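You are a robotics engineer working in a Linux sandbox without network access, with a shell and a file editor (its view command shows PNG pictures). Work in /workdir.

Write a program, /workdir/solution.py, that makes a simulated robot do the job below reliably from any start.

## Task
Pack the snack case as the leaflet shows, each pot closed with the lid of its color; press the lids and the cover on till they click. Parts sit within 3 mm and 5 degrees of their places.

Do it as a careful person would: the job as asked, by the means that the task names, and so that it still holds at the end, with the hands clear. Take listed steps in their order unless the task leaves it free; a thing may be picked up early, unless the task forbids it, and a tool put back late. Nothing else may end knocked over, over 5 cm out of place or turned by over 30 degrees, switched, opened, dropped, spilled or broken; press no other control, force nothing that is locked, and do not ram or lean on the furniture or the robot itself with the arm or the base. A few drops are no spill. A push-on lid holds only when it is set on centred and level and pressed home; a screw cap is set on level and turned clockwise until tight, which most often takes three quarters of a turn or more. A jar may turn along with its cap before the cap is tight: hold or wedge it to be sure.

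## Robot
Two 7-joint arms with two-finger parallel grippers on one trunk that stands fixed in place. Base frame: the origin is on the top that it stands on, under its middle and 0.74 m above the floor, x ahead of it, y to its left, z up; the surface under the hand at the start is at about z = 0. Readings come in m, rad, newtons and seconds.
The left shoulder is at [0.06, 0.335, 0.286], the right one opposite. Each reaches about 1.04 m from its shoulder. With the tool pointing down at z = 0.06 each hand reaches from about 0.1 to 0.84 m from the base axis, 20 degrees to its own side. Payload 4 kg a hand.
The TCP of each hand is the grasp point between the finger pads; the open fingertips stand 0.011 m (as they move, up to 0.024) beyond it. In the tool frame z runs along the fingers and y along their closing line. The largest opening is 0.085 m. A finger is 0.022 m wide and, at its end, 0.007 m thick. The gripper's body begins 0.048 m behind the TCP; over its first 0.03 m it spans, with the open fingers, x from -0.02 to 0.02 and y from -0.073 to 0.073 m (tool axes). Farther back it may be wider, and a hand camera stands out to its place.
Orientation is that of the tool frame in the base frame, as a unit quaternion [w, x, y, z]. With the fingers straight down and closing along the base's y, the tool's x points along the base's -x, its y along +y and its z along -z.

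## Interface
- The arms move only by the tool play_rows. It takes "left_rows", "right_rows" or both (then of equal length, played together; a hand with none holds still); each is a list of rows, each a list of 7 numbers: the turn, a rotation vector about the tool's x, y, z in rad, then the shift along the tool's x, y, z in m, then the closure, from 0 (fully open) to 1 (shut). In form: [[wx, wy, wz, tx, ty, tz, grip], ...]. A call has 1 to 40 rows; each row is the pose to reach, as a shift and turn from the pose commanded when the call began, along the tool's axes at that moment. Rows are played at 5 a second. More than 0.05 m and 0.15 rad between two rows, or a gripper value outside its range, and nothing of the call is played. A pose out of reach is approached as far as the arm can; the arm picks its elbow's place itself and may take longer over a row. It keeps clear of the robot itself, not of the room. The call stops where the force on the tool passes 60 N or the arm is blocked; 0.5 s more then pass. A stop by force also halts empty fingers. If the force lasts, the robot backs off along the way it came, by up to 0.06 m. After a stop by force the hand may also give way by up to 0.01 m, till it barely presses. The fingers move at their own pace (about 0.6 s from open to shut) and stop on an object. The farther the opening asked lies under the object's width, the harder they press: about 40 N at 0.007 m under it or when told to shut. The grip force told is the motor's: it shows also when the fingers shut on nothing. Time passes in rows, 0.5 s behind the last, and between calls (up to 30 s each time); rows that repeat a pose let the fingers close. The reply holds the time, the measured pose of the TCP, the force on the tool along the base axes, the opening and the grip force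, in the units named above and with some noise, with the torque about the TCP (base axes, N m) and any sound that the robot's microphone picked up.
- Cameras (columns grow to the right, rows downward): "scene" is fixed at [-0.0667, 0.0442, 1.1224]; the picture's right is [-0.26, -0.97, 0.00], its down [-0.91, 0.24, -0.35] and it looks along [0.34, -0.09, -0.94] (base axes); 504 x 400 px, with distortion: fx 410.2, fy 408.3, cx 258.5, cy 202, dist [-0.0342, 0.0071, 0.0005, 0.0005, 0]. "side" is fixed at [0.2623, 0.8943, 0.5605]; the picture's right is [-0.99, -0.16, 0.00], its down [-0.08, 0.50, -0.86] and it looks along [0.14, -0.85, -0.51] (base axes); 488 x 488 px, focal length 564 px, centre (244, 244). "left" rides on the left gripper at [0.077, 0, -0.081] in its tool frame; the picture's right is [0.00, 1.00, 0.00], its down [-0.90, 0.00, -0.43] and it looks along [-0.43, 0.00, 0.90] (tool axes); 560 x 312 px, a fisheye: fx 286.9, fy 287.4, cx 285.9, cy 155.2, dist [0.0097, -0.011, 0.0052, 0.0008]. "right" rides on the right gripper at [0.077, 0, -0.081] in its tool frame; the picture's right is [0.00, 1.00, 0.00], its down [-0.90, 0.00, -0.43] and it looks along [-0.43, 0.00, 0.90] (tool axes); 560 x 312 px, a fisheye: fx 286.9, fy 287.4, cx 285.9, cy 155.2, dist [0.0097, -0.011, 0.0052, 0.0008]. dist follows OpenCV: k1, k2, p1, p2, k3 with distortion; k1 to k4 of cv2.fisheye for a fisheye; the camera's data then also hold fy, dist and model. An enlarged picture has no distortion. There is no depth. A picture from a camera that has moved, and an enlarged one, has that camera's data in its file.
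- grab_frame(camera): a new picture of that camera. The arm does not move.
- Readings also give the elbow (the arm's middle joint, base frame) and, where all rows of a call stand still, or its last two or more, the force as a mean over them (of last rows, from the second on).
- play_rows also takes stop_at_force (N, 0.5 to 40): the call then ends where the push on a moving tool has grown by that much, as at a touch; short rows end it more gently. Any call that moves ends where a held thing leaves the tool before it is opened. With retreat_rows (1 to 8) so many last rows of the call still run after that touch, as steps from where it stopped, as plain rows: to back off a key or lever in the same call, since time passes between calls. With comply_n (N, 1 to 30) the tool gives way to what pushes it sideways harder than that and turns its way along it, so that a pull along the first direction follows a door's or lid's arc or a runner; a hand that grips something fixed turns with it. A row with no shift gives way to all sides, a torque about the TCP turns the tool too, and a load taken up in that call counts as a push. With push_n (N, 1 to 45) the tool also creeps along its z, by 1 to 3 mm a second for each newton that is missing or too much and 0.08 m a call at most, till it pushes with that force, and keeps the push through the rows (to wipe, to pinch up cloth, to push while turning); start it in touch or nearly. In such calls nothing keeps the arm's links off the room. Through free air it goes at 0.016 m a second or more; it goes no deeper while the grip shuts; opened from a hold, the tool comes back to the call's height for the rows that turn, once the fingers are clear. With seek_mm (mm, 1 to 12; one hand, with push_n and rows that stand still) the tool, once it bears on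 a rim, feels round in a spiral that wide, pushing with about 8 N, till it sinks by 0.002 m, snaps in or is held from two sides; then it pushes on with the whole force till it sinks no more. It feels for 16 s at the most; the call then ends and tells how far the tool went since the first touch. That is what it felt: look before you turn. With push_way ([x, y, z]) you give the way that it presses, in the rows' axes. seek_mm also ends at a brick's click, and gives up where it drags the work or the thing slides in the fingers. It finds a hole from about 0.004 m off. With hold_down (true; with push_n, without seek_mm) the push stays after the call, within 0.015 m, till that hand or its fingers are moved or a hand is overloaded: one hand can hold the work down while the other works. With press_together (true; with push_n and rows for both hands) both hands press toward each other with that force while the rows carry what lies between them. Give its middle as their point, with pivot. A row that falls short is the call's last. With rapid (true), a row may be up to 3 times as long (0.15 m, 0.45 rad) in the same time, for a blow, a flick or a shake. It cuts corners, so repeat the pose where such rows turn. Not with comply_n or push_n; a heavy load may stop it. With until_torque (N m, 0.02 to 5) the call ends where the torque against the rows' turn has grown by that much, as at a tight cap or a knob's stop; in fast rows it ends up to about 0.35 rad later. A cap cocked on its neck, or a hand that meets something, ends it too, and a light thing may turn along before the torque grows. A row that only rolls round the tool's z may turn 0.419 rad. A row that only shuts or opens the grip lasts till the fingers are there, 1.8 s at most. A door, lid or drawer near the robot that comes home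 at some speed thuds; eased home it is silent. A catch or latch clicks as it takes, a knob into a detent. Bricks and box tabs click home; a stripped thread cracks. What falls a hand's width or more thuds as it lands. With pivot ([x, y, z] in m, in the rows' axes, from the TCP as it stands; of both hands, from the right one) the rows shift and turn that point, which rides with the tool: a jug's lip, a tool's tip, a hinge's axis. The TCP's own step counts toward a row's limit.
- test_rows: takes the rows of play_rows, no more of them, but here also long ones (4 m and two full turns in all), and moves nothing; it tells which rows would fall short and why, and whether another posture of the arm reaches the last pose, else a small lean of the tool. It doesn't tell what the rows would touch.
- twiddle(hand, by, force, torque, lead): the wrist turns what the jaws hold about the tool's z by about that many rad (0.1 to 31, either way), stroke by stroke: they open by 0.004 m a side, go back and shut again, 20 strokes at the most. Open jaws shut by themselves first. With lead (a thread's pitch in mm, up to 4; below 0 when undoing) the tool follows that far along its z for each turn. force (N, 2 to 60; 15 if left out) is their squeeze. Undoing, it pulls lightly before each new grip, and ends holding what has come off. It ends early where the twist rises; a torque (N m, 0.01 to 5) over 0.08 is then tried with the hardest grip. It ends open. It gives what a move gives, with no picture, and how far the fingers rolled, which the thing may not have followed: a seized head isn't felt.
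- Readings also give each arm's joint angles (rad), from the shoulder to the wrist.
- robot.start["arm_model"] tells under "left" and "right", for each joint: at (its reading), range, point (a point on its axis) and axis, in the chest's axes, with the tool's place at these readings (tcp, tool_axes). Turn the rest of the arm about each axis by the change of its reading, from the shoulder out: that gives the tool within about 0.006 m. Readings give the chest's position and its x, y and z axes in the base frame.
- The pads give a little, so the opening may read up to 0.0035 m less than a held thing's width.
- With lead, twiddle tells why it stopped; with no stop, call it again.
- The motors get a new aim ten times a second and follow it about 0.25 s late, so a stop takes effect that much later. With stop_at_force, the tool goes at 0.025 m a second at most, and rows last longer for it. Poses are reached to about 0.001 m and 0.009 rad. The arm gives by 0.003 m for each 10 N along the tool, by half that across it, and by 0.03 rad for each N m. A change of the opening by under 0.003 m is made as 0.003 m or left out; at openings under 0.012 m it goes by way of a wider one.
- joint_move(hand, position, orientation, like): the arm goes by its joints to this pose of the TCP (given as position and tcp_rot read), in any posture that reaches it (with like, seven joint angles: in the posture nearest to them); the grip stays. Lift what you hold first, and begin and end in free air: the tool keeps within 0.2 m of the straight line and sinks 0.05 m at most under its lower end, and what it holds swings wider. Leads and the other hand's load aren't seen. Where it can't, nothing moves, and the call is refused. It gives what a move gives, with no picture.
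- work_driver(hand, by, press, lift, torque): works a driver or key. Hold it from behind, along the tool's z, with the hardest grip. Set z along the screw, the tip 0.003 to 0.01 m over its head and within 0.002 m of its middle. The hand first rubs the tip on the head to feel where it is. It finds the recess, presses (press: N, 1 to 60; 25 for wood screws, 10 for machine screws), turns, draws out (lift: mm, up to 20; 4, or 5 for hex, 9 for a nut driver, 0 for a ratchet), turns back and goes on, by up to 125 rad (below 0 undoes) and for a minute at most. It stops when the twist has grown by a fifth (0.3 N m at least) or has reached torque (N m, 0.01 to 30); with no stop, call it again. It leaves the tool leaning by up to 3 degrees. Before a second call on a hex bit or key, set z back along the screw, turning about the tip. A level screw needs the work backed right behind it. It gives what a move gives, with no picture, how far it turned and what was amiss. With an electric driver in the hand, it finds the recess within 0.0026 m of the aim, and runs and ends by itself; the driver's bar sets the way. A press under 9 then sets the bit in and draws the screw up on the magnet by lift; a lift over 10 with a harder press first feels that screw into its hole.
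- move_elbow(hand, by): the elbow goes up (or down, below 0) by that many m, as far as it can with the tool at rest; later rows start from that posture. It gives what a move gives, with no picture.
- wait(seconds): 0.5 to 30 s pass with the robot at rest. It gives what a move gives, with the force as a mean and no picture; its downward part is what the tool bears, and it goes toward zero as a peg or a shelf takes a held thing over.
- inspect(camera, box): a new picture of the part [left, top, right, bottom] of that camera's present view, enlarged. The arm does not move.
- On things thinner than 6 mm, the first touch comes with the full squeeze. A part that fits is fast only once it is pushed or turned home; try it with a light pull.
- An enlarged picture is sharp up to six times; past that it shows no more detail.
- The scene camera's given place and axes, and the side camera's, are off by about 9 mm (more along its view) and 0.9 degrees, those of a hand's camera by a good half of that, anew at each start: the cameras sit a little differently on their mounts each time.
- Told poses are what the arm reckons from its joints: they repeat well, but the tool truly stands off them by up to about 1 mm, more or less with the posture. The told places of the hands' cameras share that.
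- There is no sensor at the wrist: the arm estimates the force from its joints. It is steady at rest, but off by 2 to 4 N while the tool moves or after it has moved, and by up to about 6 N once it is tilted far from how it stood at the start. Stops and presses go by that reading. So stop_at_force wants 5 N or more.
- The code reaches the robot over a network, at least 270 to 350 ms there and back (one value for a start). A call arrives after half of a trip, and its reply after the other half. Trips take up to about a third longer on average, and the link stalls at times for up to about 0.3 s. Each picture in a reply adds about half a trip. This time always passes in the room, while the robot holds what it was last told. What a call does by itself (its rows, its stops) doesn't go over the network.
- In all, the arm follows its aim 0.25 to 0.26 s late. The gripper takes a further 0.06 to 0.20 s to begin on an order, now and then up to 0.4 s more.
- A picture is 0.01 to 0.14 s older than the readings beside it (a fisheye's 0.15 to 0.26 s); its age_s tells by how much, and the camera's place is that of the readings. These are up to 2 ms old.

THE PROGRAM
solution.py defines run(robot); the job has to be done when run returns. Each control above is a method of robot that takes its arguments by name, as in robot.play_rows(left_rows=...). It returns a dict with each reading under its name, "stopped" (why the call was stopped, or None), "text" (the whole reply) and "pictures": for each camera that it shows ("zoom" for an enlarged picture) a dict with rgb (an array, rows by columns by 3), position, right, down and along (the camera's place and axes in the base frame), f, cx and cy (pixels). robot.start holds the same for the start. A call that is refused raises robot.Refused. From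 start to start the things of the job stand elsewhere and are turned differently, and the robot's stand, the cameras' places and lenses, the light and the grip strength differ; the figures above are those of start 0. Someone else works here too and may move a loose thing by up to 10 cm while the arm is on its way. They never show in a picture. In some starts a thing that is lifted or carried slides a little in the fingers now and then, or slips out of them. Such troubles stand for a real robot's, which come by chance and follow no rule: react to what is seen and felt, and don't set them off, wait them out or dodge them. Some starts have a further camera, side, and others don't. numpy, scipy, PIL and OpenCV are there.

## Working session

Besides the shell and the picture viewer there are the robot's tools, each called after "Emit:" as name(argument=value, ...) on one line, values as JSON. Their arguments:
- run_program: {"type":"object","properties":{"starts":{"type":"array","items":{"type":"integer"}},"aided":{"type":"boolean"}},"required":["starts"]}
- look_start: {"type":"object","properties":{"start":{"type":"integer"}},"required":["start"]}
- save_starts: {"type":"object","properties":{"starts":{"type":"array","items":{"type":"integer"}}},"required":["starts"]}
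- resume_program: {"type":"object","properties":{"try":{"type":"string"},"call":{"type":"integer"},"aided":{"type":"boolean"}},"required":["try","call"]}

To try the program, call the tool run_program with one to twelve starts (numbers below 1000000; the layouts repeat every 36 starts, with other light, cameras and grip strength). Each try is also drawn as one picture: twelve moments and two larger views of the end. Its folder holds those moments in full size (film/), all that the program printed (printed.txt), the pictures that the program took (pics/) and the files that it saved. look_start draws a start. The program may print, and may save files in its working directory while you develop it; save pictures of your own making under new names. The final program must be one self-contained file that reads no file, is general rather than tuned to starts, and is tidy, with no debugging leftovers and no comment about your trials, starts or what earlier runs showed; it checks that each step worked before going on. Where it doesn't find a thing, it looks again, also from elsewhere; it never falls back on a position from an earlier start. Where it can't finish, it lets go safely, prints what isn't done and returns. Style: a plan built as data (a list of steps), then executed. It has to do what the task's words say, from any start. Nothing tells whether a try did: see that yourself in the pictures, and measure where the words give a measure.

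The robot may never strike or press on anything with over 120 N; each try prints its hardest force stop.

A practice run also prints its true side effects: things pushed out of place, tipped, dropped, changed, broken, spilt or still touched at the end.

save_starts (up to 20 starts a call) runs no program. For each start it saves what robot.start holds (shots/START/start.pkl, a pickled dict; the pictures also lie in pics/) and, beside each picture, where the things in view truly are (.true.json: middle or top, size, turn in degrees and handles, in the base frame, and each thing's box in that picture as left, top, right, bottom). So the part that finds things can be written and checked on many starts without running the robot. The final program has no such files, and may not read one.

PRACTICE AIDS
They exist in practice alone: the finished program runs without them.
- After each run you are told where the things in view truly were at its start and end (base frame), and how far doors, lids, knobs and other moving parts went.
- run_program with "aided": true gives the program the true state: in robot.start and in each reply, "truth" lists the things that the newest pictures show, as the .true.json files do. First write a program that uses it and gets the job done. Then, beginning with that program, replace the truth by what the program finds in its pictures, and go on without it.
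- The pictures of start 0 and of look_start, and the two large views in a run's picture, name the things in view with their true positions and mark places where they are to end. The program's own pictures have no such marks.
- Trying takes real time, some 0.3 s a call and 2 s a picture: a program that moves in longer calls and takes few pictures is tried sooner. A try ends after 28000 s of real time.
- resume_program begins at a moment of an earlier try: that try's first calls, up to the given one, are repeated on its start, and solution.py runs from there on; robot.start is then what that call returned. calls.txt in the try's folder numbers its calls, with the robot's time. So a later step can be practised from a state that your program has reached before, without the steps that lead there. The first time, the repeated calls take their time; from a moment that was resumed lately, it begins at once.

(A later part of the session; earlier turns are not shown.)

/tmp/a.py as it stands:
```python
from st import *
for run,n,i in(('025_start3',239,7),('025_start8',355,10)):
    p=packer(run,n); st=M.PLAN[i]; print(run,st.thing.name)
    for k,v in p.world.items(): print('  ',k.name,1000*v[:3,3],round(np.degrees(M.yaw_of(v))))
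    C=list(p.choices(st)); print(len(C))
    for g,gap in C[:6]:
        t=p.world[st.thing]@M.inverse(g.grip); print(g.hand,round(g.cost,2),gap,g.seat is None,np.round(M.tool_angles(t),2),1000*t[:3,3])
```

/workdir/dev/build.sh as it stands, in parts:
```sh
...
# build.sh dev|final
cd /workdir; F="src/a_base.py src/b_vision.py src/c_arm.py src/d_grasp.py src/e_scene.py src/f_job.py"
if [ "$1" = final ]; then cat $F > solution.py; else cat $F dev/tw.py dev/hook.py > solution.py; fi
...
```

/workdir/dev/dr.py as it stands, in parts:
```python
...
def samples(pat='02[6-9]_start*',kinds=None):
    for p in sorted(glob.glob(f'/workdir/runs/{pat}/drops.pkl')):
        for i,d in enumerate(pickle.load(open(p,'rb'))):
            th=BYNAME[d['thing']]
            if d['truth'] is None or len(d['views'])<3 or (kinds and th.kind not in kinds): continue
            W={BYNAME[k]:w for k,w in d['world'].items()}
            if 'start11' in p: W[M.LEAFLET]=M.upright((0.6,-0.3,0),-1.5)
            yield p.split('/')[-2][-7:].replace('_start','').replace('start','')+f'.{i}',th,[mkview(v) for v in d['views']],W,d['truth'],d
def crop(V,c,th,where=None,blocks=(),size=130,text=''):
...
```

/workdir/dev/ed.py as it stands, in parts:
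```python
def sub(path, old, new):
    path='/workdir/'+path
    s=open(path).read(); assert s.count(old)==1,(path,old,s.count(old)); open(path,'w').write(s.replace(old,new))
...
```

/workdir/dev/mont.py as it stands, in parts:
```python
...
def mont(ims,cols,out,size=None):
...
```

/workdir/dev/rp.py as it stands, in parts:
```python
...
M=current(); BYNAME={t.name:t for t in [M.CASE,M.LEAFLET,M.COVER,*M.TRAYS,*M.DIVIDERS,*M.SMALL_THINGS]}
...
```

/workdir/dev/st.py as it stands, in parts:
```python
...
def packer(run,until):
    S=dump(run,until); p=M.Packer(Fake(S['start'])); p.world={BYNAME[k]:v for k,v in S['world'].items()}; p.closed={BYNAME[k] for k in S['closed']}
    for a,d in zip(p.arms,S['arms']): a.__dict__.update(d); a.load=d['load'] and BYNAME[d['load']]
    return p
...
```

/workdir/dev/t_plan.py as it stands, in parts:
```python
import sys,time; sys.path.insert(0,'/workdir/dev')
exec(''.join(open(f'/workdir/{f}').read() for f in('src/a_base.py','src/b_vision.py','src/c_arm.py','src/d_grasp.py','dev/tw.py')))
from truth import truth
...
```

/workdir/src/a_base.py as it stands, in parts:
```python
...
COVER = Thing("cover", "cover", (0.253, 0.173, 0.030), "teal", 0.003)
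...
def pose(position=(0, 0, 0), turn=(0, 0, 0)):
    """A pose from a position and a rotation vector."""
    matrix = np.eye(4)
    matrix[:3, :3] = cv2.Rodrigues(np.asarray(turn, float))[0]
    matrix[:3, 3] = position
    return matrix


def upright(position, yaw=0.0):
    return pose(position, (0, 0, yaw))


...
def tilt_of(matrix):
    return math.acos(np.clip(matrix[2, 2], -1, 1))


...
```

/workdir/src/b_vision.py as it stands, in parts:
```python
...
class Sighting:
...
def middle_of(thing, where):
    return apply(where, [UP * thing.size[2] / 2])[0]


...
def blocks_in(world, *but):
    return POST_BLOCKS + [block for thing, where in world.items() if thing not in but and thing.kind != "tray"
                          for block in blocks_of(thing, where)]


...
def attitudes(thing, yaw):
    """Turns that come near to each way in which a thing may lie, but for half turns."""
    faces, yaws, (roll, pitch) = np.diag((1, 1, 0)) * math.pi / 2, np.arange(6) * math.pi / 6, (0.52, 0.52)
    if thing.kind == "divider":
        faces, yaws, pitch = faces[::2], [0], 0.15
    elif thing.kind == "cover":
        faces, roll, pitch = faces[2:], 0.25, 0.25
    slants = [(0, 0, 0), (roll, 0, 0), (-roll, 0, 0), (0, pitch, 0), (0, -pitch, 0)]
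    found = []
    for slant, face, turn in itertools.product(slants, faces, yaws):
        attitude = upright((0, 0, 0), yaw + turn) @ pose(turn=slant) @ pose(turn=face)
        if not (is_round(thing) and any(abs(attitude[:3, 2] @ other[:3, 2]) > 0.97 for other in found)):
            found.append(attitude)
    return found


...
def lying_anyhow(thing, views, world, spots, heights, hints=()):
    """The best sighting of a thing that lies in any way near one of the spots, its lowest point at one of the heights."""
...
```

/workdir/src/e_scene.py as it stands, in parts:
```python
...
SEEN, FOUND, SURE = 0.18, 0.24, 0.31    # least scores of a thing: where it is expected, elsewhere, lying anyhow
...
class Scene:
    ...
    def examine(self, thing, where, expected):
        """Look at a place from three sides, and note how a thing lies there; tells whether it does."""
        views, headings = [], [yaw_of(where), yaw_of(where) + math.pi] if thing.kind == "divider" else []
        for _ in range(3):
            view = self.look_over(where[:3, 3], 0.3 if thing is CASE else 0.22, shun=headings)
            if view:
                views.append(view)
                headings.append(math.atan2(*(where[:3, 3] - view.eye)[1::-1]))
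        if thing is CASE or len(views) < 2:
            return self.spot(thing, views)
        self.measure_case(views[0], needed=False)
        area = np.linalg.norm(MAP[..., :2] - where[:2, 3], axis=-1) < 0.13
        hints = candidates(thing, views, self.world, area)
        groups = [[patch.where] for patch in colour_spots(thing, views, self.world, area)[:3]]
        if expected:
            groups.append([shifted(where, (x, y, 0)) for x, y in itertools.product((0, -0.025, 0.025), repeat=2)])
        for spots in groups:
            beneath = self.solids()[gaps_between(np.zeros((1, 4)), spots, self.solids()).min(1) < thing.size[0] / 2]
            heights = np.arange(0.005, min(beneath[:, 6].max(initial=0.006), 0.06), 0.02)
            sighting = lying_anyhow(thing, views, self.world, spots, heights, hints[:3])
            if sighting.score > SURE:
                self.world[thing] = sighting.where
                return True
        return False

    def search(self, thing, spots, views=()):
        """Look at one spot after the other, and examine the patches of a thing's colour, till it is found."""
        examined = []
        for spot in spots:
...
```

```bash
cd /workdir; cat src/f_job.py
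```

```text
# ---------------------------------------------------------------------------------
# Packing
# ---------------------------------------------------------------------------------

TRIES = 12          # of one step
CLOSE = 0.002       # a thing is left this near to its seat
SLACK = 0.0006      # more than that, once it has been set right twice
PUSHES = (15, 25, 35, 45)
LAST_PUSH = 0.014   # the arm's give at some 50 N
SAG = 0.15          # an arm that presses down gives outward by this share of what it gives upward


def stray(thing, where, seat):
    """How far a thing's ends lie from where its seat has them: level, and in height."""
    ends = np.outer((-1, 1), (0 if is_round(thing) else thing.size[0] / 2, 0, 0))
    misses = min((apply(where, ends) - apply(seat, way) for way in (ends, ends[::-1])), key=np.linalg.norm)
    return np.linalg.norm(misses[:, :2], axis=1).max(), np.abs(misses[:, 2]).max()


def has_slid(thing, view, before, now):
    """Whether a held thing has surely moved; along its ray a camera judges less well."""
    middle = middle_of(thing, before)
    slide, ray = middle_of(thing, now) - middle, unit(middle - view.eye)
    return (np.linalg.norm(np.cross(slide, ray)) > 0.0012 or abs(slide @ ray) > 0.0045
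            or tilt_of(inverse(before) @ now) > 0.07)


class Packer(Scene):
    """Carries out the steps of the plan."""

    def __init__(self, robot):
        super().__init__(robot)
        self.closed = set()     # the lids and the cover that have clicked
        self.turn = np.eye(4)   # of the chosen seat from the step's own; None to set the load aside
        self.slack = 0.0
        self.tried = []         # tool poses at which a grasp has come to nothing

    def holder(self):
        return next((arm for arm in self.arms if arm.load), None)

    def seat(self, step):
        return self.world[step.support] @ upright(step.seat, step.turn)

    def in_effect(self, step):
        """A closed pot is known and handled by its lid."""
        lid = LIDS.get(step.thing.colour)
        if step.thing.kind == "pot" and lid in self.closed:
            return Step(lid, CASE, (*step.seat[:2], FLOOR + LID_SEAT))
        return step

    def sits(self, step):
        if step.thing not in self.world or step.support not in self.world:
            return False
        where = self.world[step.thing]
        level, height = stray(step.thing, where, self.seat(step))
        return level < CLOSE + (0.001 if step.clicks else self.slack) and height < 0.005 and is_upright(where)

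    def is_done(self, step):
        return step.thing in self.closed if step.clicks else self.sits(self.in_effect(step))

    def carry_out(self, step):
        """Work at a step till it is seen to be done, whatever state it is in."""
        for attempt in range(TRIES):
            self.slack = SLACK * min(attempt / 2, 1)
            try:
                self.find_missing()
                self.advance(self.in_effect(step))
            except Setback as setback:
                print(f"{step.thing.name}: {setback}")
                self.regroup()
            if self.is_done(step):
                return
        raise Setback(f"the {step.thing.name} would not go into its place")

    def advance(self, step):
        if not self.holder() and not self.sits(step):
            self.take(step)
        if self.holder() and not can_stand(self.holder().grip):
            self.hand_over(self.holder(), step)
        if self.holder() and self.turn is None:
            self.set_aside(self.holder())
        elif self.holder():
            self.put(self.holder(), step)
        if step.clicks and step.thing not in self.closed and self.sits(step):
            self.press(step)

    def regroup(self):
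        """After a setback: note what has left the fingers, and raise the hands."""
        for arm in self.arms:
            if arm.load and not arm.holds():
                self.missing[arm.load] = arm.held
                arm.load = None
            if arm.tool[2, 3] < 0.11 and not arm.glide(shifted(arm.tool, UP * (0.12 - arm.tool[2, 3]))):
                arm.glide(shifted(arm.tool, (0.04, 0, 0.04)), stop_at_force=8)     # away from the robot's body

    # Taking

    def seats(self, step):
        return equal_seats(step.thing, self.seat(step))

    def choices(self, step):
        """The grasps to try, each with its gap: those that bring a thing to its seat come first."""
        thing, where = step.thing, self.world[step.thing]
        beneath = [other for other in (step.support, POTS.get(thing.colour)) if other and other.kind == "pot"]
        solids, small = self.solids(thing, *beneath), thing in SMALL_THINGS
        aims = [self.seats(step), []][:1 + small] if is_upright(where) else [[]]
        for seats, gap in itertools.product(aims, STYLES[thing.kind].gaps):
            fit_for_use = [grasp for grasp in grasps(thing, where, seats, solids, gap)
                           if not (small and seats and grasp.cost > AWKWARD)
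                           and not any(same_pose(where @ inverse(grasp.grip), tool, 0.005, 0.3) for tool in self.tried)]
            for arm in sorted(self.arms, key=lambda arm: bool(fit_for_use) and arm.hand != fit_for_use[0].hand):
                yield from [(arm, grasp, gap) for grasp in fit_for_use if grasp.hand == arm.hand][:10]

    def adopt(self, grasp, step):
        self.turn = None if grasp.seat is None else inverse(self.seat(step)) @ grasp.seat

    def approach(self, step):
        """Choose a grasp, and bring its hand over the thing."""
        for arm, grasp, gap in self.choices(step):
            self.park(self.other(arm))
            arm.opening = width_in(step.thing, grasp.grip) + 2 * gap
            tool = self.world[step.thing] @ inverse(grasp.grip)
            path = arm.route(shifted(tool, UP * HOVER), self.obstacles(arm), then=[tool])
            if path:
                self.tried.append(tool)
                arm.follow(path)
                self.tried.pop()
                self.adopt(grasp, step)
                return arm, grasp.grip
        self.nudge(step.thing)
        raise Setback("no hand could take it where it lay")

    def take(self, step):
        thing, planned = step.thing, self.world[step.thing]
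        arm, grip = self.approach(step)
        self.measure(thing, arm.look(), 0.004 if thing.kind == "divider" else 0.012)
        if stray(thing, self.world[thing], planned)[0] > 0.007:
            raise Setback("it has shifted")
        tool = self.world[thing] @ inverse(grip)
        self.tried.append(tool)
        arm.play(paced([arm.tool, shifted(tool, UP * HOVER * 0.8), tool], 0.01, 0.1), stop_at_force=8)
        self.measure(thing, arm.look(), 0.004)
        off = (inverse(arm.tool) @ self.world[thing] - grip)[:3, 3]
        if np.linalg.norm(off) > 0.003 or not arm.clasp(thing, shifted(grip, off * (1, 0, 1))):
            arm.glide(shifted(tool, UP * HOVER))
            self.lose(thing)
        self.tried.pop()
        del self.world[thing]
        if self.turn is None and thing not in SMALL_THINGS and can_stand(arm.grip):
            for grasp in with_seats(arm.hand, thing, arm.grip[None], np.zeros(1), self.seats(step), self.solids()):
                self.adopt(grasp, step)
        lift = UP * max(STYLES[thing.kind].carry - corners_of(thing, arm.held)[:, 2].min(), 0.03)
        under_post = clearance(arm.balls(), [arm.tool], ROBOT_SOLIDS[:3])[0] < 0.012
        self.move(arm, shifted(arm.tool, lift + 0.03 * under_post * unit(arm.held[:3, 3] * (1, 1, 0))))

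    def nudge(self, thing):
        """Draw a thing under the shut fingertips to where there is more room for them."""
        middle = middle_of(thing, self.world[thing])
        goals = self.free_places(middle)[:1]
        if thing in self.contents() and thing in SMALL_THINGS:
            goals = apply(self.world[CASE], list(itertools.product((-COLUMN, 0, COLUMN), (-ROW, ROW), [0])))
        way = (min(goals, key=lambda goal: math.dist(goal, middle)) - middle) * (1, 1, 0)
        top = (*middle[:2], corners_of(thing, self.world[thing])[:, 2].max() + 0.004)
        angles = np.array(list(itertools.product(np.arange(12) * math.pi / 6, (0, 0.2, -0.2, 0.4, -0.4))))
        tools = np.array([tool_pose(top, *angle) @ pose(-UP * tip_reach(0)) for angle in angles])
        for arm in self.arms[::1 if middle[1] > 0 else -1]:
            self.park(self.other(arm))
            arm.opening = 0.0
            if self.go_to_best(arm, tools, 4 * np.abs(angles[:, 1]), above=0.03) is not None:
                arm.glide(shifted(arm.tool, -UP * (0.036 + top[2] - middle[2])), 0.004, stop_at_force=6)
                goal = shifted(arm.tool, unit(way) * min(np.linalg.norm(way), 0.04))
                arm.play(paced([arm.tool, goal], 0.002, 0.1) + [goal], push_n=6)
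                arm.glide(shifted(arm.tool, UP * HOVER))
                break
        self.tried = []
        self.doubt(thing)

    # Turning over

    def hand_over(self, giver, step):
        """Turn the load right way up by passing it to the other hand."""
        thing, taker = giver.load, self.other(giver)
        self.park(taker)
        taker.opening = grip_width(thing) + 2 * PASSING_GAP
        seats = [] if thing in SMALL_THINGS else self.seats(step)
        for grasp in receiving_grasps(giver, taker, seats, self.solids())[:3]:
            between = giver.grip @ inverse(grasp.grip)
            for tool in meetings(giver, taker, between, self.solids())[:2]:
                with self.swung(giver, [tool]) as there:
                    with self.swung(taker, [tool @ between @ BACK, tool @ between] if there else []) as met:
                        if met and self.pass_load(giver, taker, grasp.grip):
                            self.adopt(grasp, step)
                            return

    @contextlib.contextmanager
    def swung(self, arm, tools):
        """Have a hand at the first of some poses at the meeting place for a while, if it can reach them all."""
        path = tools and arm.route(station(arm, tools[0]), self.obstacles(arm), then=tools)
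        if not path:
            yield False
            return
        arm.follow(path)
        try:
            arm.follow(tools[:1])
            yield True
        finally:
            arm.play(paced([arm.tool, tools[0] @ BACK, station(arm, tools[0])], 0.02, 0.1))

    def pass_load(self, giver, taker, grip):
        thing = giver.load
        blocks = [block for arm in self.arms for block in finger_blocks(arm.tool, arm.width)]
        sighting = fit(thing, [giver.look(), taker.look()], giver.held, (0.008, 0.001, 0.008, 0.05, 0.2, 0.03),
                       blocks, giver.tool[:3, :3])
        if sighting.score > SEEN:
            giver.grip = flattened(thing, inverse(giver.tool) @ sighting.where)
        tool = giver.held @ inverse(grip)
        taker.glide(tool @ BACK)
        passed = taker.glide(tool, 0.005, stop_at_force=8) and taker.clasp(thing, grip)
        if passed:
            giver.release(PASSING_GAP)
            giver.glide(giver.tool @ BACK, 0.01)
        return passed

    # Putting

    def move(self, arm, goal, step=0.02, **options):
        """Go straight with a load; tells whether the tool got there."""
        arrived = arm.glide(goal, step, **options)
        if not arm.holds():
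            raise Setback("it has slipped out")
        return arrived

    def let_go(self, arm, where):
        """Leave the load at a pose, and raise the hand."""
        self.world[arm.load] = where
        arm.release(STYLES[arm.load.kind].gaps[1])
        arm.glide(shifted(arm.tool, UP * HOVER))

    def set_aside(self, arm):
        """Set the load down where it can be taken with ease; upright, if the grip allows."""
        thing = arm.load
        stance = np.eye(4) if can_stand(arm.grip) else tool_pose((0, 0, 0)) @ arm.grip
        corners = corners_of(thing, stance)
        stance = shifted(stance, (*-corners.mean(0)[:2], -corners[:, 2].min()))
        tools = np.array([upright(spot, yaw) @ stance @ inverse(arm.grip)
                          for spot in self.free_places(arm.held[:3, 3]) for yaw in np.arange(12) * math.pi / 6])
        tool = self.go_to_best(arm, tools, np.arange(len(tools)) / len(tools), above=0.04)
        if tool is None:
            raise Setback("there is no room to set it down")
        self.move(arm, shifted(tool, -UP * 0.005), 0.004, stop_at_force=6)
        self.let_go(arm, tool @ arm.grip)
        self.doubt(thing)

    def over_seat(self, arm, step, height):
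        """The tool pose that holds the load so high over its seat."""
        return shifted(self.seat(step) @ self.turn, UP * height) @ inverse(arm.grip)

    def post_watcher(self, arm):
        """Set the other hand's camera to see the load along the line on which the fingers close."""
        watcher, heading = self.other(arm), tool_angles(arm.tool)[0]
        for span in (0.32, 0.38):
            if self.aim_camera(watcher, (*arm.held[:2, 3], 0.065), span, (-0.2, -0.4),
                               lambda yaw: 3 * abs(math.cos(yaw - heading))):
                return watcher
        raise Setback("the other hand cannot look at it")

    def measure_load(self, arm, step, watcher):
        """Renew the grip and the seat from what the cameras show."""
        thing, held, view = arm.load, arm.held, arm.look()
        high = held[2, 3] > STYLES[thing.kind].carry - 0.01
        if high or watcher:
            self.measure_case(view, blocks_of(thing, held), needed=high)
        if high and step.support is not CASE:
            support = self.sight(step.support, view, 0.008, blocks_of(thing, held))
            if support.score > FOUND and support.points > 40:
                self.world[step.support] = support.where
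        blocks, axes = blocks_in(self.world), arm.tool[:3, :3]
        if watcher:
            own = fit(thing, [view], held, (0, 0.001, 0, 0, 0, 0.006), blocks, axes)
            held = self.watch(arm, watcher, own.where if own.score > SEEN else held)
        else:
            own = refit(thing, view, held, (0.014, 0.002, 0.009, 0, 0.25, 0), blocks, axes)
            if own.score > SEEN and has_slid(thing, view, held, own.where):
                seen = self.watch(arm, self.post_watcher(arm), held)
                held = seen if not same_pose(seen, held, 0.0015, 0.06) else held
        arm.grip = inverse(arm.tool) @ held

    def watch(self, arm, watcher, held):
        """Where the watcher sees the load, going by the case in the same view."""
        view = watcher.look(zoom=True)
        blocks = [*finger_blocks(arm.tool, arm.width), *body_blocks(arm.tool)]
        case = self.sight_case(view, [*blocks, *blocks_of(arm.load, held)], height_spread=0.001)
        if case is None:
            self.lose(CASE)
        view.camera = self.world[CASE] @ inverse(case) @ view.camera
        blocks += blocks_in(self.world)
        sighting = refit(arm.load, view, held, (0.014, 0, 0.014, 0, 0.28, 0), blocks, arm.tool[:3, :3])
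        if sighting.score < SEEN:
            raise Setback("it does not show in the fingers")
        return sighting.where

    def put(self, arm, step):
        thing, style = step.thing, STYLES[step.thing.kind]
        arm.travel(self.over_seat(arm, step, style.carry - self.seat(step)[2, 3]), self.obstacles(arm))
        watcher = self.post_watcher(arm) if style.watched else None
        self.measure_load(arm, step, watcher)
        clicks = arm.clicks
        for _ in range(4):
            self.line_up(arm, step, watcher)
            depth = 0.003 if thing.kind == "divider" else 0.0 if step.clicks else 0.0015
            self.move(arm, self.over_seat(arm, step, -depth), 0.003, stop_at_force=6)
            if arm.clicks > clicks or self.has_settled(arm, step):
                break
            self.move(arm, shifted(arm.tool, UP * max(0.004, self.seat(step)[2, 3] + style.clear - arm.held[2, 3])))
            self.measure_load(arm, step, watcher)
            if thing.kind == "divider" and abs(arm.held[2, 0]) > 0.015:    # the end that was caught is pushed up
                self.turn = self.turn @ pose((-math.copysign(0.0007, arm.held[2, 0]), 0, 0))
        else:
            if thing in SMALL_THINGS:
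                self.turn = None
            raise Setback("it does not settle in its seat")
        height = self.seat(step)[2, 3] + LOOSE * step.clicks
        self.let_go(arm, upright((*arm.held[:2, 3], height), yaw_of(arm.held)))
        if step.clicks and arm.clicks > clicks:
            self.note_click(step)
        self.check(arm, step)

    def line_up(self, arm, step, watcher):
        """Bring the load to just over its seat."""
        style = STYLES[step.thing.kind]
        for _ in range(3):
            height = max(arm.held[2, 3] - self.seat(step)[2, 3], style.clear)
            goal = self.over_seat(arm, step, style.clear)
            path = paced([arm.tool, self.over_seat(arm, step, height), goal], 0.005, 0.05)
            if not arm.play(path + [goal], stop_at_force=6):
                raise Setback("something is in its way")
            arm.settle(goal)
            if not (style.watched or step.clicks):
                return
            self.measure_load(arm, step, watcher)
            level, height = stray(step.thing, arm.held, self.seat(step) @ self.turn)
            if level < 0.0008 and abs(height - style.clear) < 0.0025:
                return

    def has_settled(self, arm, step):
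        """Whether the load has come down all the way, and on its seat."""
        above = arm.held[2, 3] - self.seat(step)[2, 3] - LOOSE * step.clicks
        if step.thing.kind == "divider" and clearance(hand_balls(arm.width), [arm.tool], self.solids())[0] < 0.002:
            return above < 0.028    # the fingers are held up; it slides down its grooves once they open
        if STYLES[step.thing.kind].watched or above > 0.009:
            return above < 0.003
        level = upright((0, 0, 0), tool_angles(arm.tool)[0])[:3, :3]
        sighting = refit(step.thing, arm.look(), shifted(arm.held, -UP * above), (0.014, 0.002, 0, 0, 0, 0),
                         blocks_in(self.world), level)
        if sighting.score < 0.8 * SEEN and sighting.points > 30:
            return False
        arm.grip = inverse(arm.tool) @ sighting.where
        if stray(step.thing, arm.held, self.seat(step))[0] > 0.0025:
            return False
        if not step.clicks:
            arm.settle(self.over_seat(arm, step, 0.0003))
        return True

    def check(self, arm, step):
        """See where a thing has come to rest."""
        thing, view = step.thing, arm.look()
        self.measure_case(view)
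        if thing.kind == "divider":
            sighting = fit(thing, [view], self.seat(step), (0, 0.004, 0, 0, 0, 0.02), blocks_in(self.world, thing),
                           self.seat(step)[:3, :3])
            if sighting.score < SEEN or stray(thing, sighting.where, self.seat(step))[0] > 0.003:
                self.lose(thing)
            self.world[thing] = self.seat(step)
        else:
            self.measure(thing, view, 0.008 if thing is COVER else 0.015)

    # Pressing

    def press(self, step):
        """Press a lid or the cover home with the shut fingers."""
        thing = step.thing
        arm = min(self.arms, key=lambda arm: distance(arm.tool, self.world[thing]))
        top = self.seat(step)[:3, 3] + UP * (thing.size[2] + tip_reach(0))
        top[:2] = self.world[thing][:2, 3]
        yaw, lean = tool_angles(arm.tool)
        tools = [tool_pose(top, yaw, way) for way in (0, lean / 2, lean)]
        tool = next((tool for tool in tools if posture(arm.hand, [tool])[0][0] > 0.003), tools[-1])
        arm.opening = 0.0
        arm.travel(shifted(tool, UP * 0.02), self.obstacles(arm))
        arm.glide(shifted(tool, UP * 0.002), 0.004, stop_at_force=6)
        clicks = arm.clicks
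        way = unit(SAG * unit((SHOULDERS[arm.hand] - top) * (1, 1, 0)) - UP)
        for force in PUSHES:
            arm.play([arm.aim] * 5, push_n=force, push_way=(way @ arm.tool[:3, :3]).tolist())
            if arm.clicks > clicks:
                break
        else:
            arm.glide(shifted(arm.tool, way * LAST_PUSH), 0.002)
        arm.glide(shifted(arm.aim, UP * 0.04))
        arm.opening = 0.06
        arm.glide(shifted(tool, UP * (HOVER - 0.02)))
        if arm.clicks > clicks:
            self.note_click(step)
        self.check(arm, step)
        if arm.clicks == clicks:
            self.take(step)

    def note_click(self, step):
        self.closed.add(step.thing)
        self.world[step.thing] = upright((*self.world[step.thing][:2, 3], self.seat(step)[2, 3]),
                                         yaw_of(self.world[step.thing]))
        if step.support is not CASE:
            del self.world[step.support]

    # Beginning and end

    def review(self, steps):
        """Look at the packed case once more, closely at what seems amiss, and put that right."""
        view = self.look_over(self.world[CASE][:3, 3], leans=(0.35, 0.15))
        for thing in self.contents().keys() & SMALL_THINGS if view else ():
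            self.measure_case(view, needed=False)
            sighting = self.sight(thing, view, 0.006)
            if sighting.score < SEEN or stray(thing, sighting.where, self.world[thing])[0] > 0.0025:
                with contextlib.suppress(Setback):
                    self.look_closely(thing)
        for step in steps:
            self.slack = SLACK
            if not self.is_done(step):
                self.carry_out(step)

    def look_closely(self, thing):
        view = self.look_over(self.world[thing][:3, 3], span=0.2, leans=(0.1, 0.25))
        if view:
            self.measure_case(view, needed=False)
            self.measure(thing, view, 0.015)

    def clear_hands(self):
        """Set down what is still held, and bring both hands away."""
        self.regroup()
        with contextlib.suppress(Setback):
            if self.holder():
                self.set_aside(self.holder())
        arm = self.holder()
        if arm:
            arm.glide(shifted(arm.tool, -UP * arm.held[2, 3]), 0.004, stop_at_force=6)
            self.let_go(arm, arm.held)
        for arm in self.arms:
            with contextlib.suppress(Setback):
                self.park(arm)


def run(robot):
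    packer = Packer(robot)
    done = 0
    try:
        packer.survey()
        for step in PLAN:
            if step.thing is COVER:
                packer.review(PLAN[:done])
            packer.carry_out(step)
            done += 1
    except (Setback, robot.Refused) as trouble:
        print(f"Stopped: {trouble}.")
    packer.clear_hands()
    for step in PLAN[done:]:
        print(f"Not done: the {step.thing.name} is not in its place.")
```

```bash
cd /workdir; cat dev/hook.py dev/tw.py dev/a.py dev/st.py dev/dr.py dev/x2.py dev/show.sh
```

```text
# ======== development hooks ========
import json,time,sys,pickle,traceback
_real_run=run
class _Rec:
    def __init__(s,robot): s.r=robot; s.start=robot.start; s.Refused=robot.Refused; s.log=[('start',{},s.strip(robot.start))]; s.T=robot.start.get('truth',[]); s.t=0; s.n=0
    def strip(s,r):
        r=dict(r); r['pictures']={k:{a:b for a,b in p.items() if a!='rgb'} for k,p in r.get('pictures',{}).items()}; return r
    def __getattr__(s,name):
        def call(**k):
            s.n+=1
            try: r=getattr(s.r,name)(**k)
            except s.Refused as e: s.log.append((name,k,str(e))); print('   refused',name,str(e)[:150]); raise
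            s.log.append((name,k,s.strip(r))); s.t=r.get('t',s.t)
            if name in('grab_frame','inspect'): s.T=r.get('truth',[])
            ex=[l[:110] for l in r['text'].split('\n') if l.startswith(('stopped','heard')) or 'out of reach' in l]
            if 'push_n' in k: h='left' if 'left_rows' in k else 'right'; ex.append(f"push {k['push_n']} {r[h+'_wrist_force']} {np.round(1000*np.array(r[h+'_position']),1)}")
            if ex and name!='test_rows': print(f'   [{s.n}]',' | '.join(ex).replace('the force on the tool changed by as much as was asked','touch')[:100])
            return r
        return call
def _true(th,near):
    c=[o for o in REC.T if TRUE_NAMES.get(o['name']) is th or (o['name']=='short divider' and th in SHORT_DIVIDERS)]
    if not c: return None
    o=min(c,key=lambda o:distance(true_pose(o,th),near)); return true_pose(o,th),o
def _cmp(th,w,rel=None):
    t=_true(th,w)
    if t is None: return 'unseen'
    T=t[0]; c=_true(CASE,w)
    if rel is not None and c: T=rel@inverse(c[0])@T
    d=1000*(middle_of(th,w)-middle_of(th,T)); y=0 if is_round(th) else math.degrees(wrap(yaw_of(w)-yaw_of(T),math.pi))
    return f"{'!!' if np.linalg.norm(d)>2.6 else ''}e({d[0]:.1f},{d[1]:.1f},{d[2]:.1f},{y:.1f}) tilt {math.degrees(tilt_of(w)):.0f}/{t[1]['tilt']}"
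_fit=fit; SC=[]
def fit(*a,**k):
    s=_fit(*a,**k); SC.append(f'{a[0].kind[:2]}{100*s.score:.0f}/{s.points}')
    if FITHOOK: FITHOOK(s,*a,**k)
    return s
FITHOOK=None
def _wrap(cls,name,after,before=None):
    f=getattr(cls,name)
    def g(self,*a,**k):
        if before: print(f'[{REC.n}] {REC.t:.0f}s',before(self,*a,**k))
        if after: SC.clear()
        r=f(self,*a,**k)
        if after: print(f'  [{REC.n}] {name}',after(self,r,*a,**k),' '.join(SC[-7:]))
        return r
    setattr(cls,name,g)
_wrap(Packer,'carry_out',None,lambda s,st:'== '+st.thing.name)
_wrap(Packer,'set_aside',None,lambda s,a:'!! set_aside')
_wrap(Packer,'look_closely',None,lambda s,t:'!! look_closely '+t.name+' '+' '.join(SC[-2:]))
_wrap(Packer,'clear_hands',None,lambda s:'== end')
_wrap(Packer,'press',lambda s,r,st:'')
_wrap(Packer,'regroup',None,lambda s:'!! regroup '+' '.join(SC[-5:]))
_wrap(Packer,'review',None,lambda s,st:'== review')
_wrap(Scene,'spot',lambda s,r,th,*a,**k:(SC.sort(key=lambda x:-int(x[2:].split('/')[0])),SC.__delitem__(slice(2,None)),f"{th.name} {r and np.round(s.world[th][:3,3],3)}")[2])
_wrap(Scene,'aim_camera',lambda s,r,arm,*a,**k:f"{r} {arm.hand} {np.round(arm.tool[:3,3],2)} {np.round(tool_angles(arm.tool),2)}")
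_wrap(Packer,'approach',lambda s,r,st:f"{r[0].hand} {np.round(tool_angles(r[0].tool),2)} {np.round(1000*inverse(r[1])[:3,3])}")
_wrap(Scene,'measure',lambda s,r,th,*a:_cmp(th,s.world[th]))
_wrap(Packer,'measure_load',lambda s,r,arm,st,*a,**k:"%.1f %.1f "%tuple(1000*np.array(stray(st.thing,arm.held,s.seat(st))))+_cmp(arm.load,arm.held,s.world[CASE]))
_wrap(Packer,'has_settled',lambda s,r,arm,st:("ok " if r else "!! no ")+"%.1f %.1f "%tuple(1000*np.array(stray(st.thing,arm.held,s.seat(st))))+('' if STYLES[st.thing.kind].watched else _cmp(arm.load,arm.held,s.world[CASE])))
_wrap(Packer,'check',lambda s,r,arm,st:("stray %.1f %.1f "%tuple(1000*np.array(stray(st.thing,s.world[st.thing],s.seat(st)))) if st.support in s.world else '')+_cmp(st.thing,s.world[st.thing],s.world[CASE]))
def run(robot):
    global REC
    REC=_Rec(robot); t=time.time(); old=sys.stdout; np.set_printoptions(suppress=True)
    live=type(robot).__name__!='Replay'
    if live: sys.stdout=open('out.txt','w')
    try: _real_run(REC)
    except Exception: print('!! ERROR',traceback.format_exc())
    if live:
        sys.stdout.close(); sys.stdout=old; pickle.dump(REC.log,open('rec.pkl','wb'))
        print(''.join(l for l in open('out.txt') if l.startswith(('Stopped','!! ERR'))),'real',round(time.time()-t))
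TRAY=TRAYS[0]
TRUE_NAMES={'snack case':CASE,'leaflet':LEAFLET,'snack case cover':COVER,'long divider':LONG_DIVIDER,'raisin box':RAISINS,'mini cracker pack':CRACKERS,'oat bite pack':OAT_BITE}
for _c in POTS: TRUE_NAMES[f'{_c} dip pot']=POTS[_c]; TRUE_NAMES[f'{_c} dip pot lid']=LIDS[_c]
def true_pose(o,th): return upright([*o['centre'][:2],o['centre'][2]-th.size[2]/2],math.radians(o['yaw']))
def true_world(T):
    W={}
    for o in T:
        th=TRUE_NAMES.get(o['name'])
        if o['name']=='white tray':
            th=TRAYS[o['size'][1]>0.3]; W[th]=upright([*o['centre'][:2],0],math.radians(o['yaw'])); continue
        if th: W[th]=true_pose(o,th)
        if th is LEAFLET: W[th]=W[th]@pose((0,-0.02,0))
    sh=sorted([o for o in T if o['name']=='short divider'],key=lambda o:-o['centre'][0])
    for th,o in zip(SHORT_DIVIDERS,sh): W[th]=true_pose(o,th)
    return W
from dr import *
import time
from st import packer
P=packer('025_start8',355); R={}
for i,(n,th,V,W,o,d) in enumerate(samples()):
    if i%2!=int(sys.argv[1]): continue
    t=time.time(); c=np.array(o['centre']); P.world=dict(W); it=iter(V[1:4]); P.look_over=lambda *a,**k:next(it); S=[]
    la=M.__dict__.setdefault('LA',M.lying_anyhow)
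    def spy(*a): s=la(*a); S.append(round(float(s.score),2)); return s
    M.lying_anyhow=spy
    ok=P.examine(th,M.upright(c+(0.02,-0.015,0),np.radians(o['yaw']+10)),True)
    if not ok: print(n,th.name[:10],'NOT FOUND',S,flush=True); continue
    w=P.world[th]; R[n]=w; tl=np.degrees(M.tilt_of(w)); e=1000*np.linalg.norm(M.middle_of(th,w)-c)
    print(n,th.name[:8],o['tilt'],round(tl),f'e{e:.0f}',S,f'{time.time()-t:.0f}s','BAD' if e>3 or abs(tl-o['tilt'])>6 else '',flush=True)
pickle.dump(R,open(f'/tmp/R{sys.argv[1]}.pkl','wb'))
"""state(run, until): replay the try's own program up to a call and return (module, packer)"""
from rp import *
def state(run,until,onsetback=None):
    R=Replay(run,until); m=module(R.d+'/solution.py'); P=[]
    init=m.Packer.__init__
    def pinit(self,robot): init(self,robot); P.append(self)
    m.Packer.__init__=pinit
    try:
        with contextlib.redirect_stdout(io.StringIO()): m.run(R)
    except Stop: pass
    return m,P[0],R
def dump(run,until):
    c=f'/workdir/runs/{run}/state{until}.pkl'
    if not os.path.exists(c):
        m,p,R=state(run,until)
        pickle.dump(dict(world={k.name:v for k,v in p.world.items()},closed=[t.name for t in p.closed],start=R.start,arms=[dict(reply=a.reply,aim=a.aim,opening=a.opening,load=a.load and a.load.name,grip=a.grip,mount=a.mount,gains=a.gains) for a in p.arms],truth=m.REC.T),open(c,'wb'))
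    return pickle.load(open(c,'rb'))
class Fake:
    class Refused(Exception): pass
    def __init__(s,start): s.start=start
    def test_rows(s,**k): return dict(text='ok')
def packer(run,until):
    S=dump(run,until); p=M.Packer(Fake(S['start'])); p.world={BYNAME[k]:v for k,v in S['world'].items()}; p.closed={BYNAME[k] for k in S['closed']}
    for a,d in zip(p.arms,S['arms']): a.__dict__.update(d); a.load=d['load'] and BYNAME[d['load']]
    return p
if __name__=='__main__': dump(sys.argv[1],int(sys.argv[2]))
from rp import *
def mkview(d):
    V=M.View.__new__(M.View); V.__dict__.update(d); V.rgb=np.float32(d['rgb']/255); return V
def samples(pat='02[6-9]_start*',kinds=None):
    for p in sorted(glob.glob(f'/workdir/runs/{pat}/drops.pkl')):
        for i,d in enumerate(pickle.load(open(p,'rb'))):
            th=BYNAME[d['thing']]
            if d['truth'] is None or len(d['views'])<3 or (kinds and th.kind not in kinds): continue
            W={BYNAME[k]:w for k,w in d['world'].items()}
            if 'start11' in p: W[M.LEAFLET]=M.upright((0.6,-0.3,0),-1.5)
            yield p.split('/')[-2][-7:].replace('_start','').replace('start','')+f'.{i}',th,[mkview(v) for v in d['views']],W,d['truth'],d
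def crop(V,c,th,where=None,blocks=(),size=130,text=''):
    r=max(th.size)*0.75+0.005; px=r/np.linalg.norm(np.array(c)-V.eye)*V.focal[0]; uv=V.project(np.array([c]))[0]; k=size/2/px
    A=np.array([[k,0,size/2-k*uv[0]],[0,k,size/2-k*uv[1]]]); im=cv2.warpAffine((V.rgb[...,::-1]*255).astype(np.uint8),A,(size,size),flags=cv2.INTER_CUBIC)
    if where is not None:
        P,t,o,cn,_=M.outline(th,where,V.eye); seen=V.sees(P,blocks)
        for q,s in zip(V.project(P)@A[:,:2].T+A[:,2],seen):
            if s and np.abs(q).max()<1000: cv2.circle(im,(int(q[0]*16),int(q[1]*16)),8,(0,255,0),-1,cv2.LINE_AA,4)
    cv2.putText(im,text,(2,11),0,0.38,(255,0,255),1); return im

import pickle,traceback,sys
def run(robot):
    sys.stdout=open('out.txt','w')
    P=Packer(robot); P.survey(); seed=int(abs(robot.start['left_position'][0])*1e4); rng=np.random.default_rng(seed); out=[]
    steps=list(PLAN)
    if seed%2:
        for st in steps[:3]: P.carry_out(st)
        steps=steps[3:]
    else: steps=steps[3:-1]+steps[:3]+steps[-1:]
    for st in steps:
        th=st.thing
        try:
            P.take(Step(th,CASE,(0,0,0.06)) if th.kind=='lid' else st); arm=P.holder(); P.park(P.other(arm))
            arm.glide(shifted(arm.tool,UP*0.04))
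            for _ in range(30):
                case=P.world[CASE]; mode=rng.choice(['swing','swing','rim'])
                if mode=='rim' or rng.random()<0.2: pos=apply(case,[(rng.uniform(-.13,.13),rng.uniform(-.1,.1),0)])[0]
                else: pos=np.array([rng.uniform(0.2,0.45),arm.side*rng.uniform(0.05,0.45),0])
                if mode=='rim' and rng.random()<0.5 and TRAYS[0] in P.world: pos=apply(P.world[TRAYS[0]]@upright((0,0,0),rng.integers(4)*np.pi/2),[(0.137+rng.uniform(-.012,.012),rng.uniform(-.1,.1),0)])[0]
                inside=outside(CASE,case,[pos])[0]<0.12
                goal=tool_pose(pos+UP*(0.13 if mode=='rim' else 0.17 if inside or th.kind=='divider' else 0.13),rng.uniform(-np.pi,np.pi))
                a=rng.uniform(0,2*np.pi); m=0 if mode=='rim' else rng.uniform(0.9,1.8)*(0.2 if th is COVER else 1)
                end=goal@pose(turn=(m*np.cos(a),m*np.sin(a),0))
                sol=np.vstack([P.obstacles(arm),prism(radius=2,top=0.005)])
                if clearance(arm.balls(),paced([goal,end,end],0.02,0.1) or [goal],sol).min()<0.004: continue
                path=arm.route(goal,sol,then=[end])
                if path: break
            else: end=goal=arm.tool; path=[goal]
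            arm.follow(path); arm.glide(end); last=arm.held; arm.load=None; arm.set_opening(FULL_OPENING); robot.wait(seconds=1.5); arm.glide(goal); arm.glide(shifted(goal,UP*0.05))
            V=[]; H=[]; spot=last[:3,3]; o=None
            for k in range(5):
                v=P.look_over(spot,span=0.3 if k==0 else 0.22,shun=H[1:])
                if v is None: continue
                T=robot.grab_frame(camera='scene')['truth'] if False else LAST[0]
                H.append(math.atan2(*(spot[:2]-v.eye[:2])[::-1])); V.append(dict(vars(v),rgb=np.uint8(v.rgb*255+0.5)))
                c=[q for q in T if TRUE_NAMES.get(q['name']) is th or (q['name']=='short divider' and th in SHORT_DIVIDERS)]
                if c:
                    o=max(c,key=lambda q:q['tilt']-50*np.linalg.norm(np.array(q['centre'])-last[:3,3])); spot=np.array(o['centre'])+(*rng.normal(0,0.01,2),0)
            print(th.name,mode,round(m,2),o,flush=True)
            out.append(dict(thing=th.name,views=V,truth=o,last=last,all=T,world={k.name:w for k,w in P.world.items()}))
            if o: P.world[th]=upright((*o['centre'][:2],max(0,o['centre'][2]-th.size[2]/2)),math.radians(o['yaw']))
        except Exception:
            print(th.name,traceback.format_exc()[-300:],flush=True)
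            try:
                P.regroup(); P.missing={}
                if P.holder(): P.clear_hands()
            except Exception: break
        pickle.dump(out,open('drops.pkl','wb'))
LAST=[None]
def _pic(self,zoom=False):
    r=self.robot.inspect(camera=self.hand,box=ZOOM_BOX) if zoom else self.robot.grab_frame(camera=self.hand)
    picture=r['pictures']['zoom' if zoom else self.hand]; LAST[0]=r.get('truth',[])
    told = camera_pose(picture) @ inverse(self.camera)
    return {**picture, "position": picture["position"] + (self.tool - told)[:3, 3]}
Arm.picture=_pic
#!/bin/bash
# show.sh run pattern nlines
grep -v ' spot ' /workdir/runs/$1/out.txt | sed 's/measure_load/ML/; s/stopped in row.*touch.*/touch/; s/ tilt 0\/0//; s/-0\.0\b/0/g; s/\b0\.0\b/0/g' | grep -m1 -A$3 -- "$2" | cut -c1-125
```

```bash
cd /workdir/dev; cat ed.py; cat > e.py <<'EOF'
from ed import *
sub('b_vision.py','''    """Turns that come near to each way in which a thing may lie, but for half turns."""''','''    """Turns that come near to each way in which a thing may lie, but for half turns that keep its shape."""''')
sub('b_vision.py','''            found.append(attitude)
    return found
''','''            found.append(attitude)
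    return found + [attitude @ pose(turn=(math.pi, 0, 0)) for attitude in found if thing.kind == "pot"]
''')
sub('e_scene.py','''        for spots in groups:
            beneath''','''        best = Sighting(None, SURE, 0)
        for spots in groups:
            beneath''')
sub('e_scene.py','''            sighting = lying_anyhow(thing, views, self.world, spots, heights, hints[:3])
            if sighting.score > SURE:
                self.world[thing] = sighting.where
                return True
        return False
''','''            sighting = lying_anyhow(thing, views, self.world, spots, heights, hints[:3])
            if sighting.score > best.score and (thing is not COVER or tilt_of(sighting.where) < 0.5):
                best = sighting
            if best.score > 1.5 * SURE:
                break
        if best.where is not None:
            self.world[thing] = best.where
        return best.where is not None
''')
EOF
python3 e.py; cat rp.py | head -60
```

```text
def sub(path, old, new):
    path='/workdir/'+path
    s=open(path).read(); assert s.count(old)==1,(path,old,s.count(old)); open(path,'w').write(s.replace(old,new))
def between(path, a, b, new):
    path='/workdir/'+path
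    s=open(path).read(); assert s.count(a)==1,(a,s.count(a)); i=s.index(a); j=s.index(b,i+1) if b else len(s); open(path,'w').write(s[:i]+new+s[j:])
"""Replay a recorded try: replay(run, until, hook, live=False)"""
import sys,glob,os,pickle,json,io,contextlib,types,cv2,numpy as np
sys.path.insert(0,'/workdir/dev'); from mont import mont
np.set_printoptions(suppress=True,precision=1,linewidth=200)
class Stop(BaseException): pass
class Replay:
    class Refused(Exception): pass
    def __init__(s,run,until):
        s.d=glob.glob(f'/workdir/runs/{run}')[0]; s.L=pickle.load(open(s.d+'/rec.pkl','rb')); s.i=0; s.until=until; s.start=s.L[0][2]
        s.files=sorted([f for f in glob.glob(s.d+'/pics/*.png') if not os.path.basename(f).startswith('000')],key=lambda f:int(os.path.basename(f).split('_')[0])); s.k=0
    def __getattr__(s,name):
        def call(**k):
            s.i+=1
            if s.i>s.until or s.i>=len(s.L): raise Stop
            n,_,r=s.L[s.i]
            if n!=name: print('DIVERGED at',s.i,n,name,file=sys.stderr); raise Stop
            if isinstance(r,str): raise s.Refused(r)
            if r.get('pictures'):
                r=dict(r,pictures={c:dict(p,rgb=cv2.imread(s.files[s.k])[...,::-1].copy()) for c,p in r['pictures'].items()}); s.k+=1
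            return r
        return call
def module(path):
    m=types.ModuleType('sol'); sys.modules['sol']=m; exec(compile(open(path).read(),path,'exec'),m.__dict__); return m
def current():
    m=types.ModuleType('cur'); sys.modules['cur']=m
    exec(''.join(open(f).read() for f in sorted(glob.glob('/workdir/src/*.py')))+open('/workdir/dev/tw.py').read(),m.__dict__); return m
def fits(run,until=10**9):
    """All fits of a try, with plain data: cached."""
    d=glob.glob(f'/workdir/runs/{run}')[0]; c=d+'/fits.pkl'
    if os.path.exists(c): return pickle.load(open(c,'rb'))
    R=Replay(run,until); m=module(R.d+'/solution.py'); F=[]
    init=m.View.__init__
    def vinit(self,picture,mount,gains,blocks): init(self,picture,mount,gains,blocks); self.src=dict(file=R.files[[i for i,f in enumerate(KEYS) if f is picture['rgb']][0]],pic={k:v for k,v in picture.items() if k!='rgb'},gains=gains,blocks=blocks)
    KEYS=[]; pic=m.Arm.picture
    def apic(self,*a,**k): p=pic(self,*a,**k); KEYS.append(p['rgb']); return p
    m.View.__init__=vinit; m.Arm.picture=apic
    def hook(s,thing,views,guess,spread,blocks=(),axes=np.eye(3),riders=()):
        F.append(dict(n=R.i,by='/'.join(sys._getframe(j).f_code.co_name for j in range(2,7)),thing=thing.name,views=[dict(v.src,camera=v.camera.copy()) for v in views],guess=guess,spread=spread,blocks=list(blocks),axes=axes,riders=[(t.name,p) for t,p in riders],where=s.where,score=s.score,points=s.points,truth=m.REC.T))
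    m.FITHOOK=hook
    try:
        with contextlib.redirect_stdout(io.StringIO()): m.run(R)
    except Stop: pass
    pickle.dump(F,open(c,'wb')); return F
M=current(); BYNAME={t.name:t for t in [M.CASE,M.LEAFLET,M.COVER,*M.TRAYS,*M.DIVIDERS,*M.SMALL_THINGS]}
def view(v):
    V=M.View(dict(v['pic'],rgb=cv2.imread(v['file'])[...,::-1]),np.eye(4),v['gains'],v['blocks']); V.camera=v['camera']; return V
def refit(f,**k):
    a=dict(guess=f['guess'],spread=f['spread'],blocks=f['blocks'],axes=f['axes'],riders=[(BYNAME[n],p) for n,p in f['riders']]); a.update(k)
    return M.fit(BYNAME[f['thing']],[view(v) for v in f['views']],**a)
def draw(fs,sc=2,crop=None,wheres=None):
    V=view(fs[0]['views'][0]); im=cv2.resize((V.rgb[...,::-1]*255).astype(np.uint8),None,fx=sc,fy=sc,interpolation=cv2.INTER_CUBIC)
    for j,f in enumerate(fs):
        V=view(f['views'][0]); w0=wheres[j] if wheres else f['where']
        for th,w in [(BYNAME[f['thing']],w0)]+[(BYNAME[n],w0@p) for n,p in f['riders']]:
            P,t,o,c,_=M.outline(th,w,V.eye); seen=V.sees(P,f['blocks'])
            for uv,s,k in zip((V.project(P)+0.5)*sc-0.5,seen,c):
                if np.abs(uv).max()<3000 and s: cv2.circle(im,(int(uv[0]*16),int(uv[1]*16)),12,(0,255,0) if k else (255,0,255),-1,cv2.LINE_AA,4)
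    if crop: im=im[crop[1]*sc:crop[3]*sc,crop[0]*sc:crop[2]*sc].copy()
    cv2.putText(im,f"{fs[0]['n']} "+' '.join(f"{f['score']:.2f}" for f in fs),(4,14),0,0.5,(0,0,255),1); return im
def true(f,th=None):Traceback (most recent call last):
  File "/workdir/dev/e.py", line 2, in <module>
    sub('b_vision.py','''    """Turns that come near to each way in which a thing may lie, but for half turns."""''','''    """Turns that come near to each way in which a thing may lie, but for half turns that keep its shape."""''')
    ~~~^^^^^^^^^^^^^^^^^^^^^^^^^^^^^^^^^^^^^^^^^^^^^^^^^^^^^^^^^^^^^^^^^^^^^^^^^^^^^^^^^^^^^^^^^^^^^^^^^^^^^^^^^^^^^^^^^^^^^^^^^^^^^^^^^^^^^^^^^^^^^^^^^^^^^^^^^^^^^^^^^^^^^^^^^^^^^^^^^^^^^^^^^^^^^^^^^^^^^^^^^^^^^^^^^^^^^^^^^^^^^^^^^
  File "/workdir/dev/ed.py", line 3, in sub
    s=open(path).read(); assert s.count(old)==1,(path,old,s.count(old)); open(path,'w').write(s.replace(old,new))
      ~~~~^^^^^^
FileNotFoundError: [Errno 2] No such file or directory: '/workdir/b_vision.py'
```

```bash
cd /workdir/dev; sed -i "s#'b_vision.py'#'src/b_vision.py'#; s#'e_scene.py'#'src/e_scene.py'#" e.py; python3 e.py; export OMP_NUM_THREADS=1; (timeout 560 python3 a.py 0 > /tmp/a0.txt 2>&1 & timeout 560 python3 a.py 1 > /tmp/a1.txt 2>&1; wait); cat /tmp/a0.txt /tmp/a1.txt | cut -c1-90
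```

```text
0.0 blue pot 0 0 e0 [0.36, 0.36, 0.36] 68s 
0.2 red pot 180 177 e1 [0.59] 3s 
0.4 red lid 153 151 e1 [0.39, 0.39] 36s 
0.6 cracker  18 19 e1 [0.21, 0.4, 0.25, 0.39] 116s 
0.8 cover 18 16 e1 [0.55] 4s 
11.1 red pot 0 0 e0 [0.44, 0.42] 49s 
11.4 red lid 168 167 e0 [0.44, 0.44] 11s 
11.6 cracker  90 89 e1 [0.41, 0.24, 0.24, 0.41] 102s 
12.0 blue pot 19 18 e1 [0.4, 0.44] 52s 
12.2 red pot 87 89 e2 [0.53] 3s 
12.4 yellow l 0 0 e1 [0.44, 0.39, 0.39, 0.42] 26s 
12.6 long div 85 84 e1 [0.66] 3s 
12.8 second s 89 89 e0 [0.64] 2s 
4.0 blue pot 87 86 e1 [0.62] 3s 
4.2 blue lid 180 179 e1 [0.43, 0.44] 27s 
4.5 oat bite 14 11 e3 [0.38, 0.39] 25s 
0.1 yellow p 87 87 e1 [0.43, 0.23, 0.34] 26s 
0.3 yellow l 165 164 e0 [0.46, 0.44, 0.44, 0.46] 45s 
0.5 oat bite 22 111 e155 [0.38, 0.41, 0.29, 0.39] 109s BAD
0.7 raisin b 0 0 e0 [0.49] 5s 
11.0 blue pot 180 177 e1 [0.63] 5s 
11.3 yellow l 161 162 e1 [0.41, 0.41, 0.41, 0.43] 19s 
11.5 oat bite 90 89 e2 [0.4, 0.4] 30s 
11.7 cover 5 12 e1 [0.58] 3s BAD
12.1 yellow p 89 87 e1 [0.43, 0.42] 37s 
12.3 blue lid 180 177 e1 [0.43, 0.43] 12s 
12.5 raisin b 90 90 e1 [0.49] 5s 
12.7 first sh 90 90 e0 [0.68] 3s 
12.9 cover 3 0 e1 [0.52, 0.43, 0.48] 25s 
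4.1 red pot 180 177 e1 [0.6] 3s 
4.4 red lid 180 179 e0 [0.4, 0.39] 28s 
4.6 cracker  169 171 e1 [0.26, 0.22, 0.2, 0.34] 52s 
4.8 cover 14 15 e1 [0.62] 3s 
7.1 yellow p 87 86 e1 [0.65] 3s 
7.3 blue lid 180 179 e0 [0.42, 0.42] 32s 
7.5 red lid 180 179 e1 [0.41, 0.4] 31s 
7.8 raisin b 10 10 e1 [0.51] 5s 
7.10 first sh 90 90 e1 [0.64] 2s 
7.12 cover 5 0 e2 [0.12, 0.12, 0.12, 0.55] 30s 
```

```bash
cd /workdir/dev; cat > e.py <<'EOF'
from dr import *
from st import packer
P=packer('025_start8',355)
for n,th,V,W,o,d in samples():
    if n!='0.5': continue
    c=np.array(o['centre']); P.world=dict(W); it=iter(V[1:4]); P.look_over=lambda *a,**k:next(it); S=[]
    la=M.lying_anyhow
    def spy(*a): s=la(*a); S.append(s); return s
    M.lying_anyhow=spy
    P.examine(th,M.upright(c+(0.02,-0.015,0),np.radians(o['yaw']+10)),True)
    mont([crop(v,M.middle_of(th,s.where),th,s.where,M.blocks_in(W,th),200,f'{s.score:.2f}') for s in S for v in V[1:4]],6,'view/m.png')
EOF
OMP_NUM_THREADS=1 python3 e.py; ls view/m.png ../view/m.png
```

```text
view/m.pngls: cannot access '../view/m.png': No such file or directory
```

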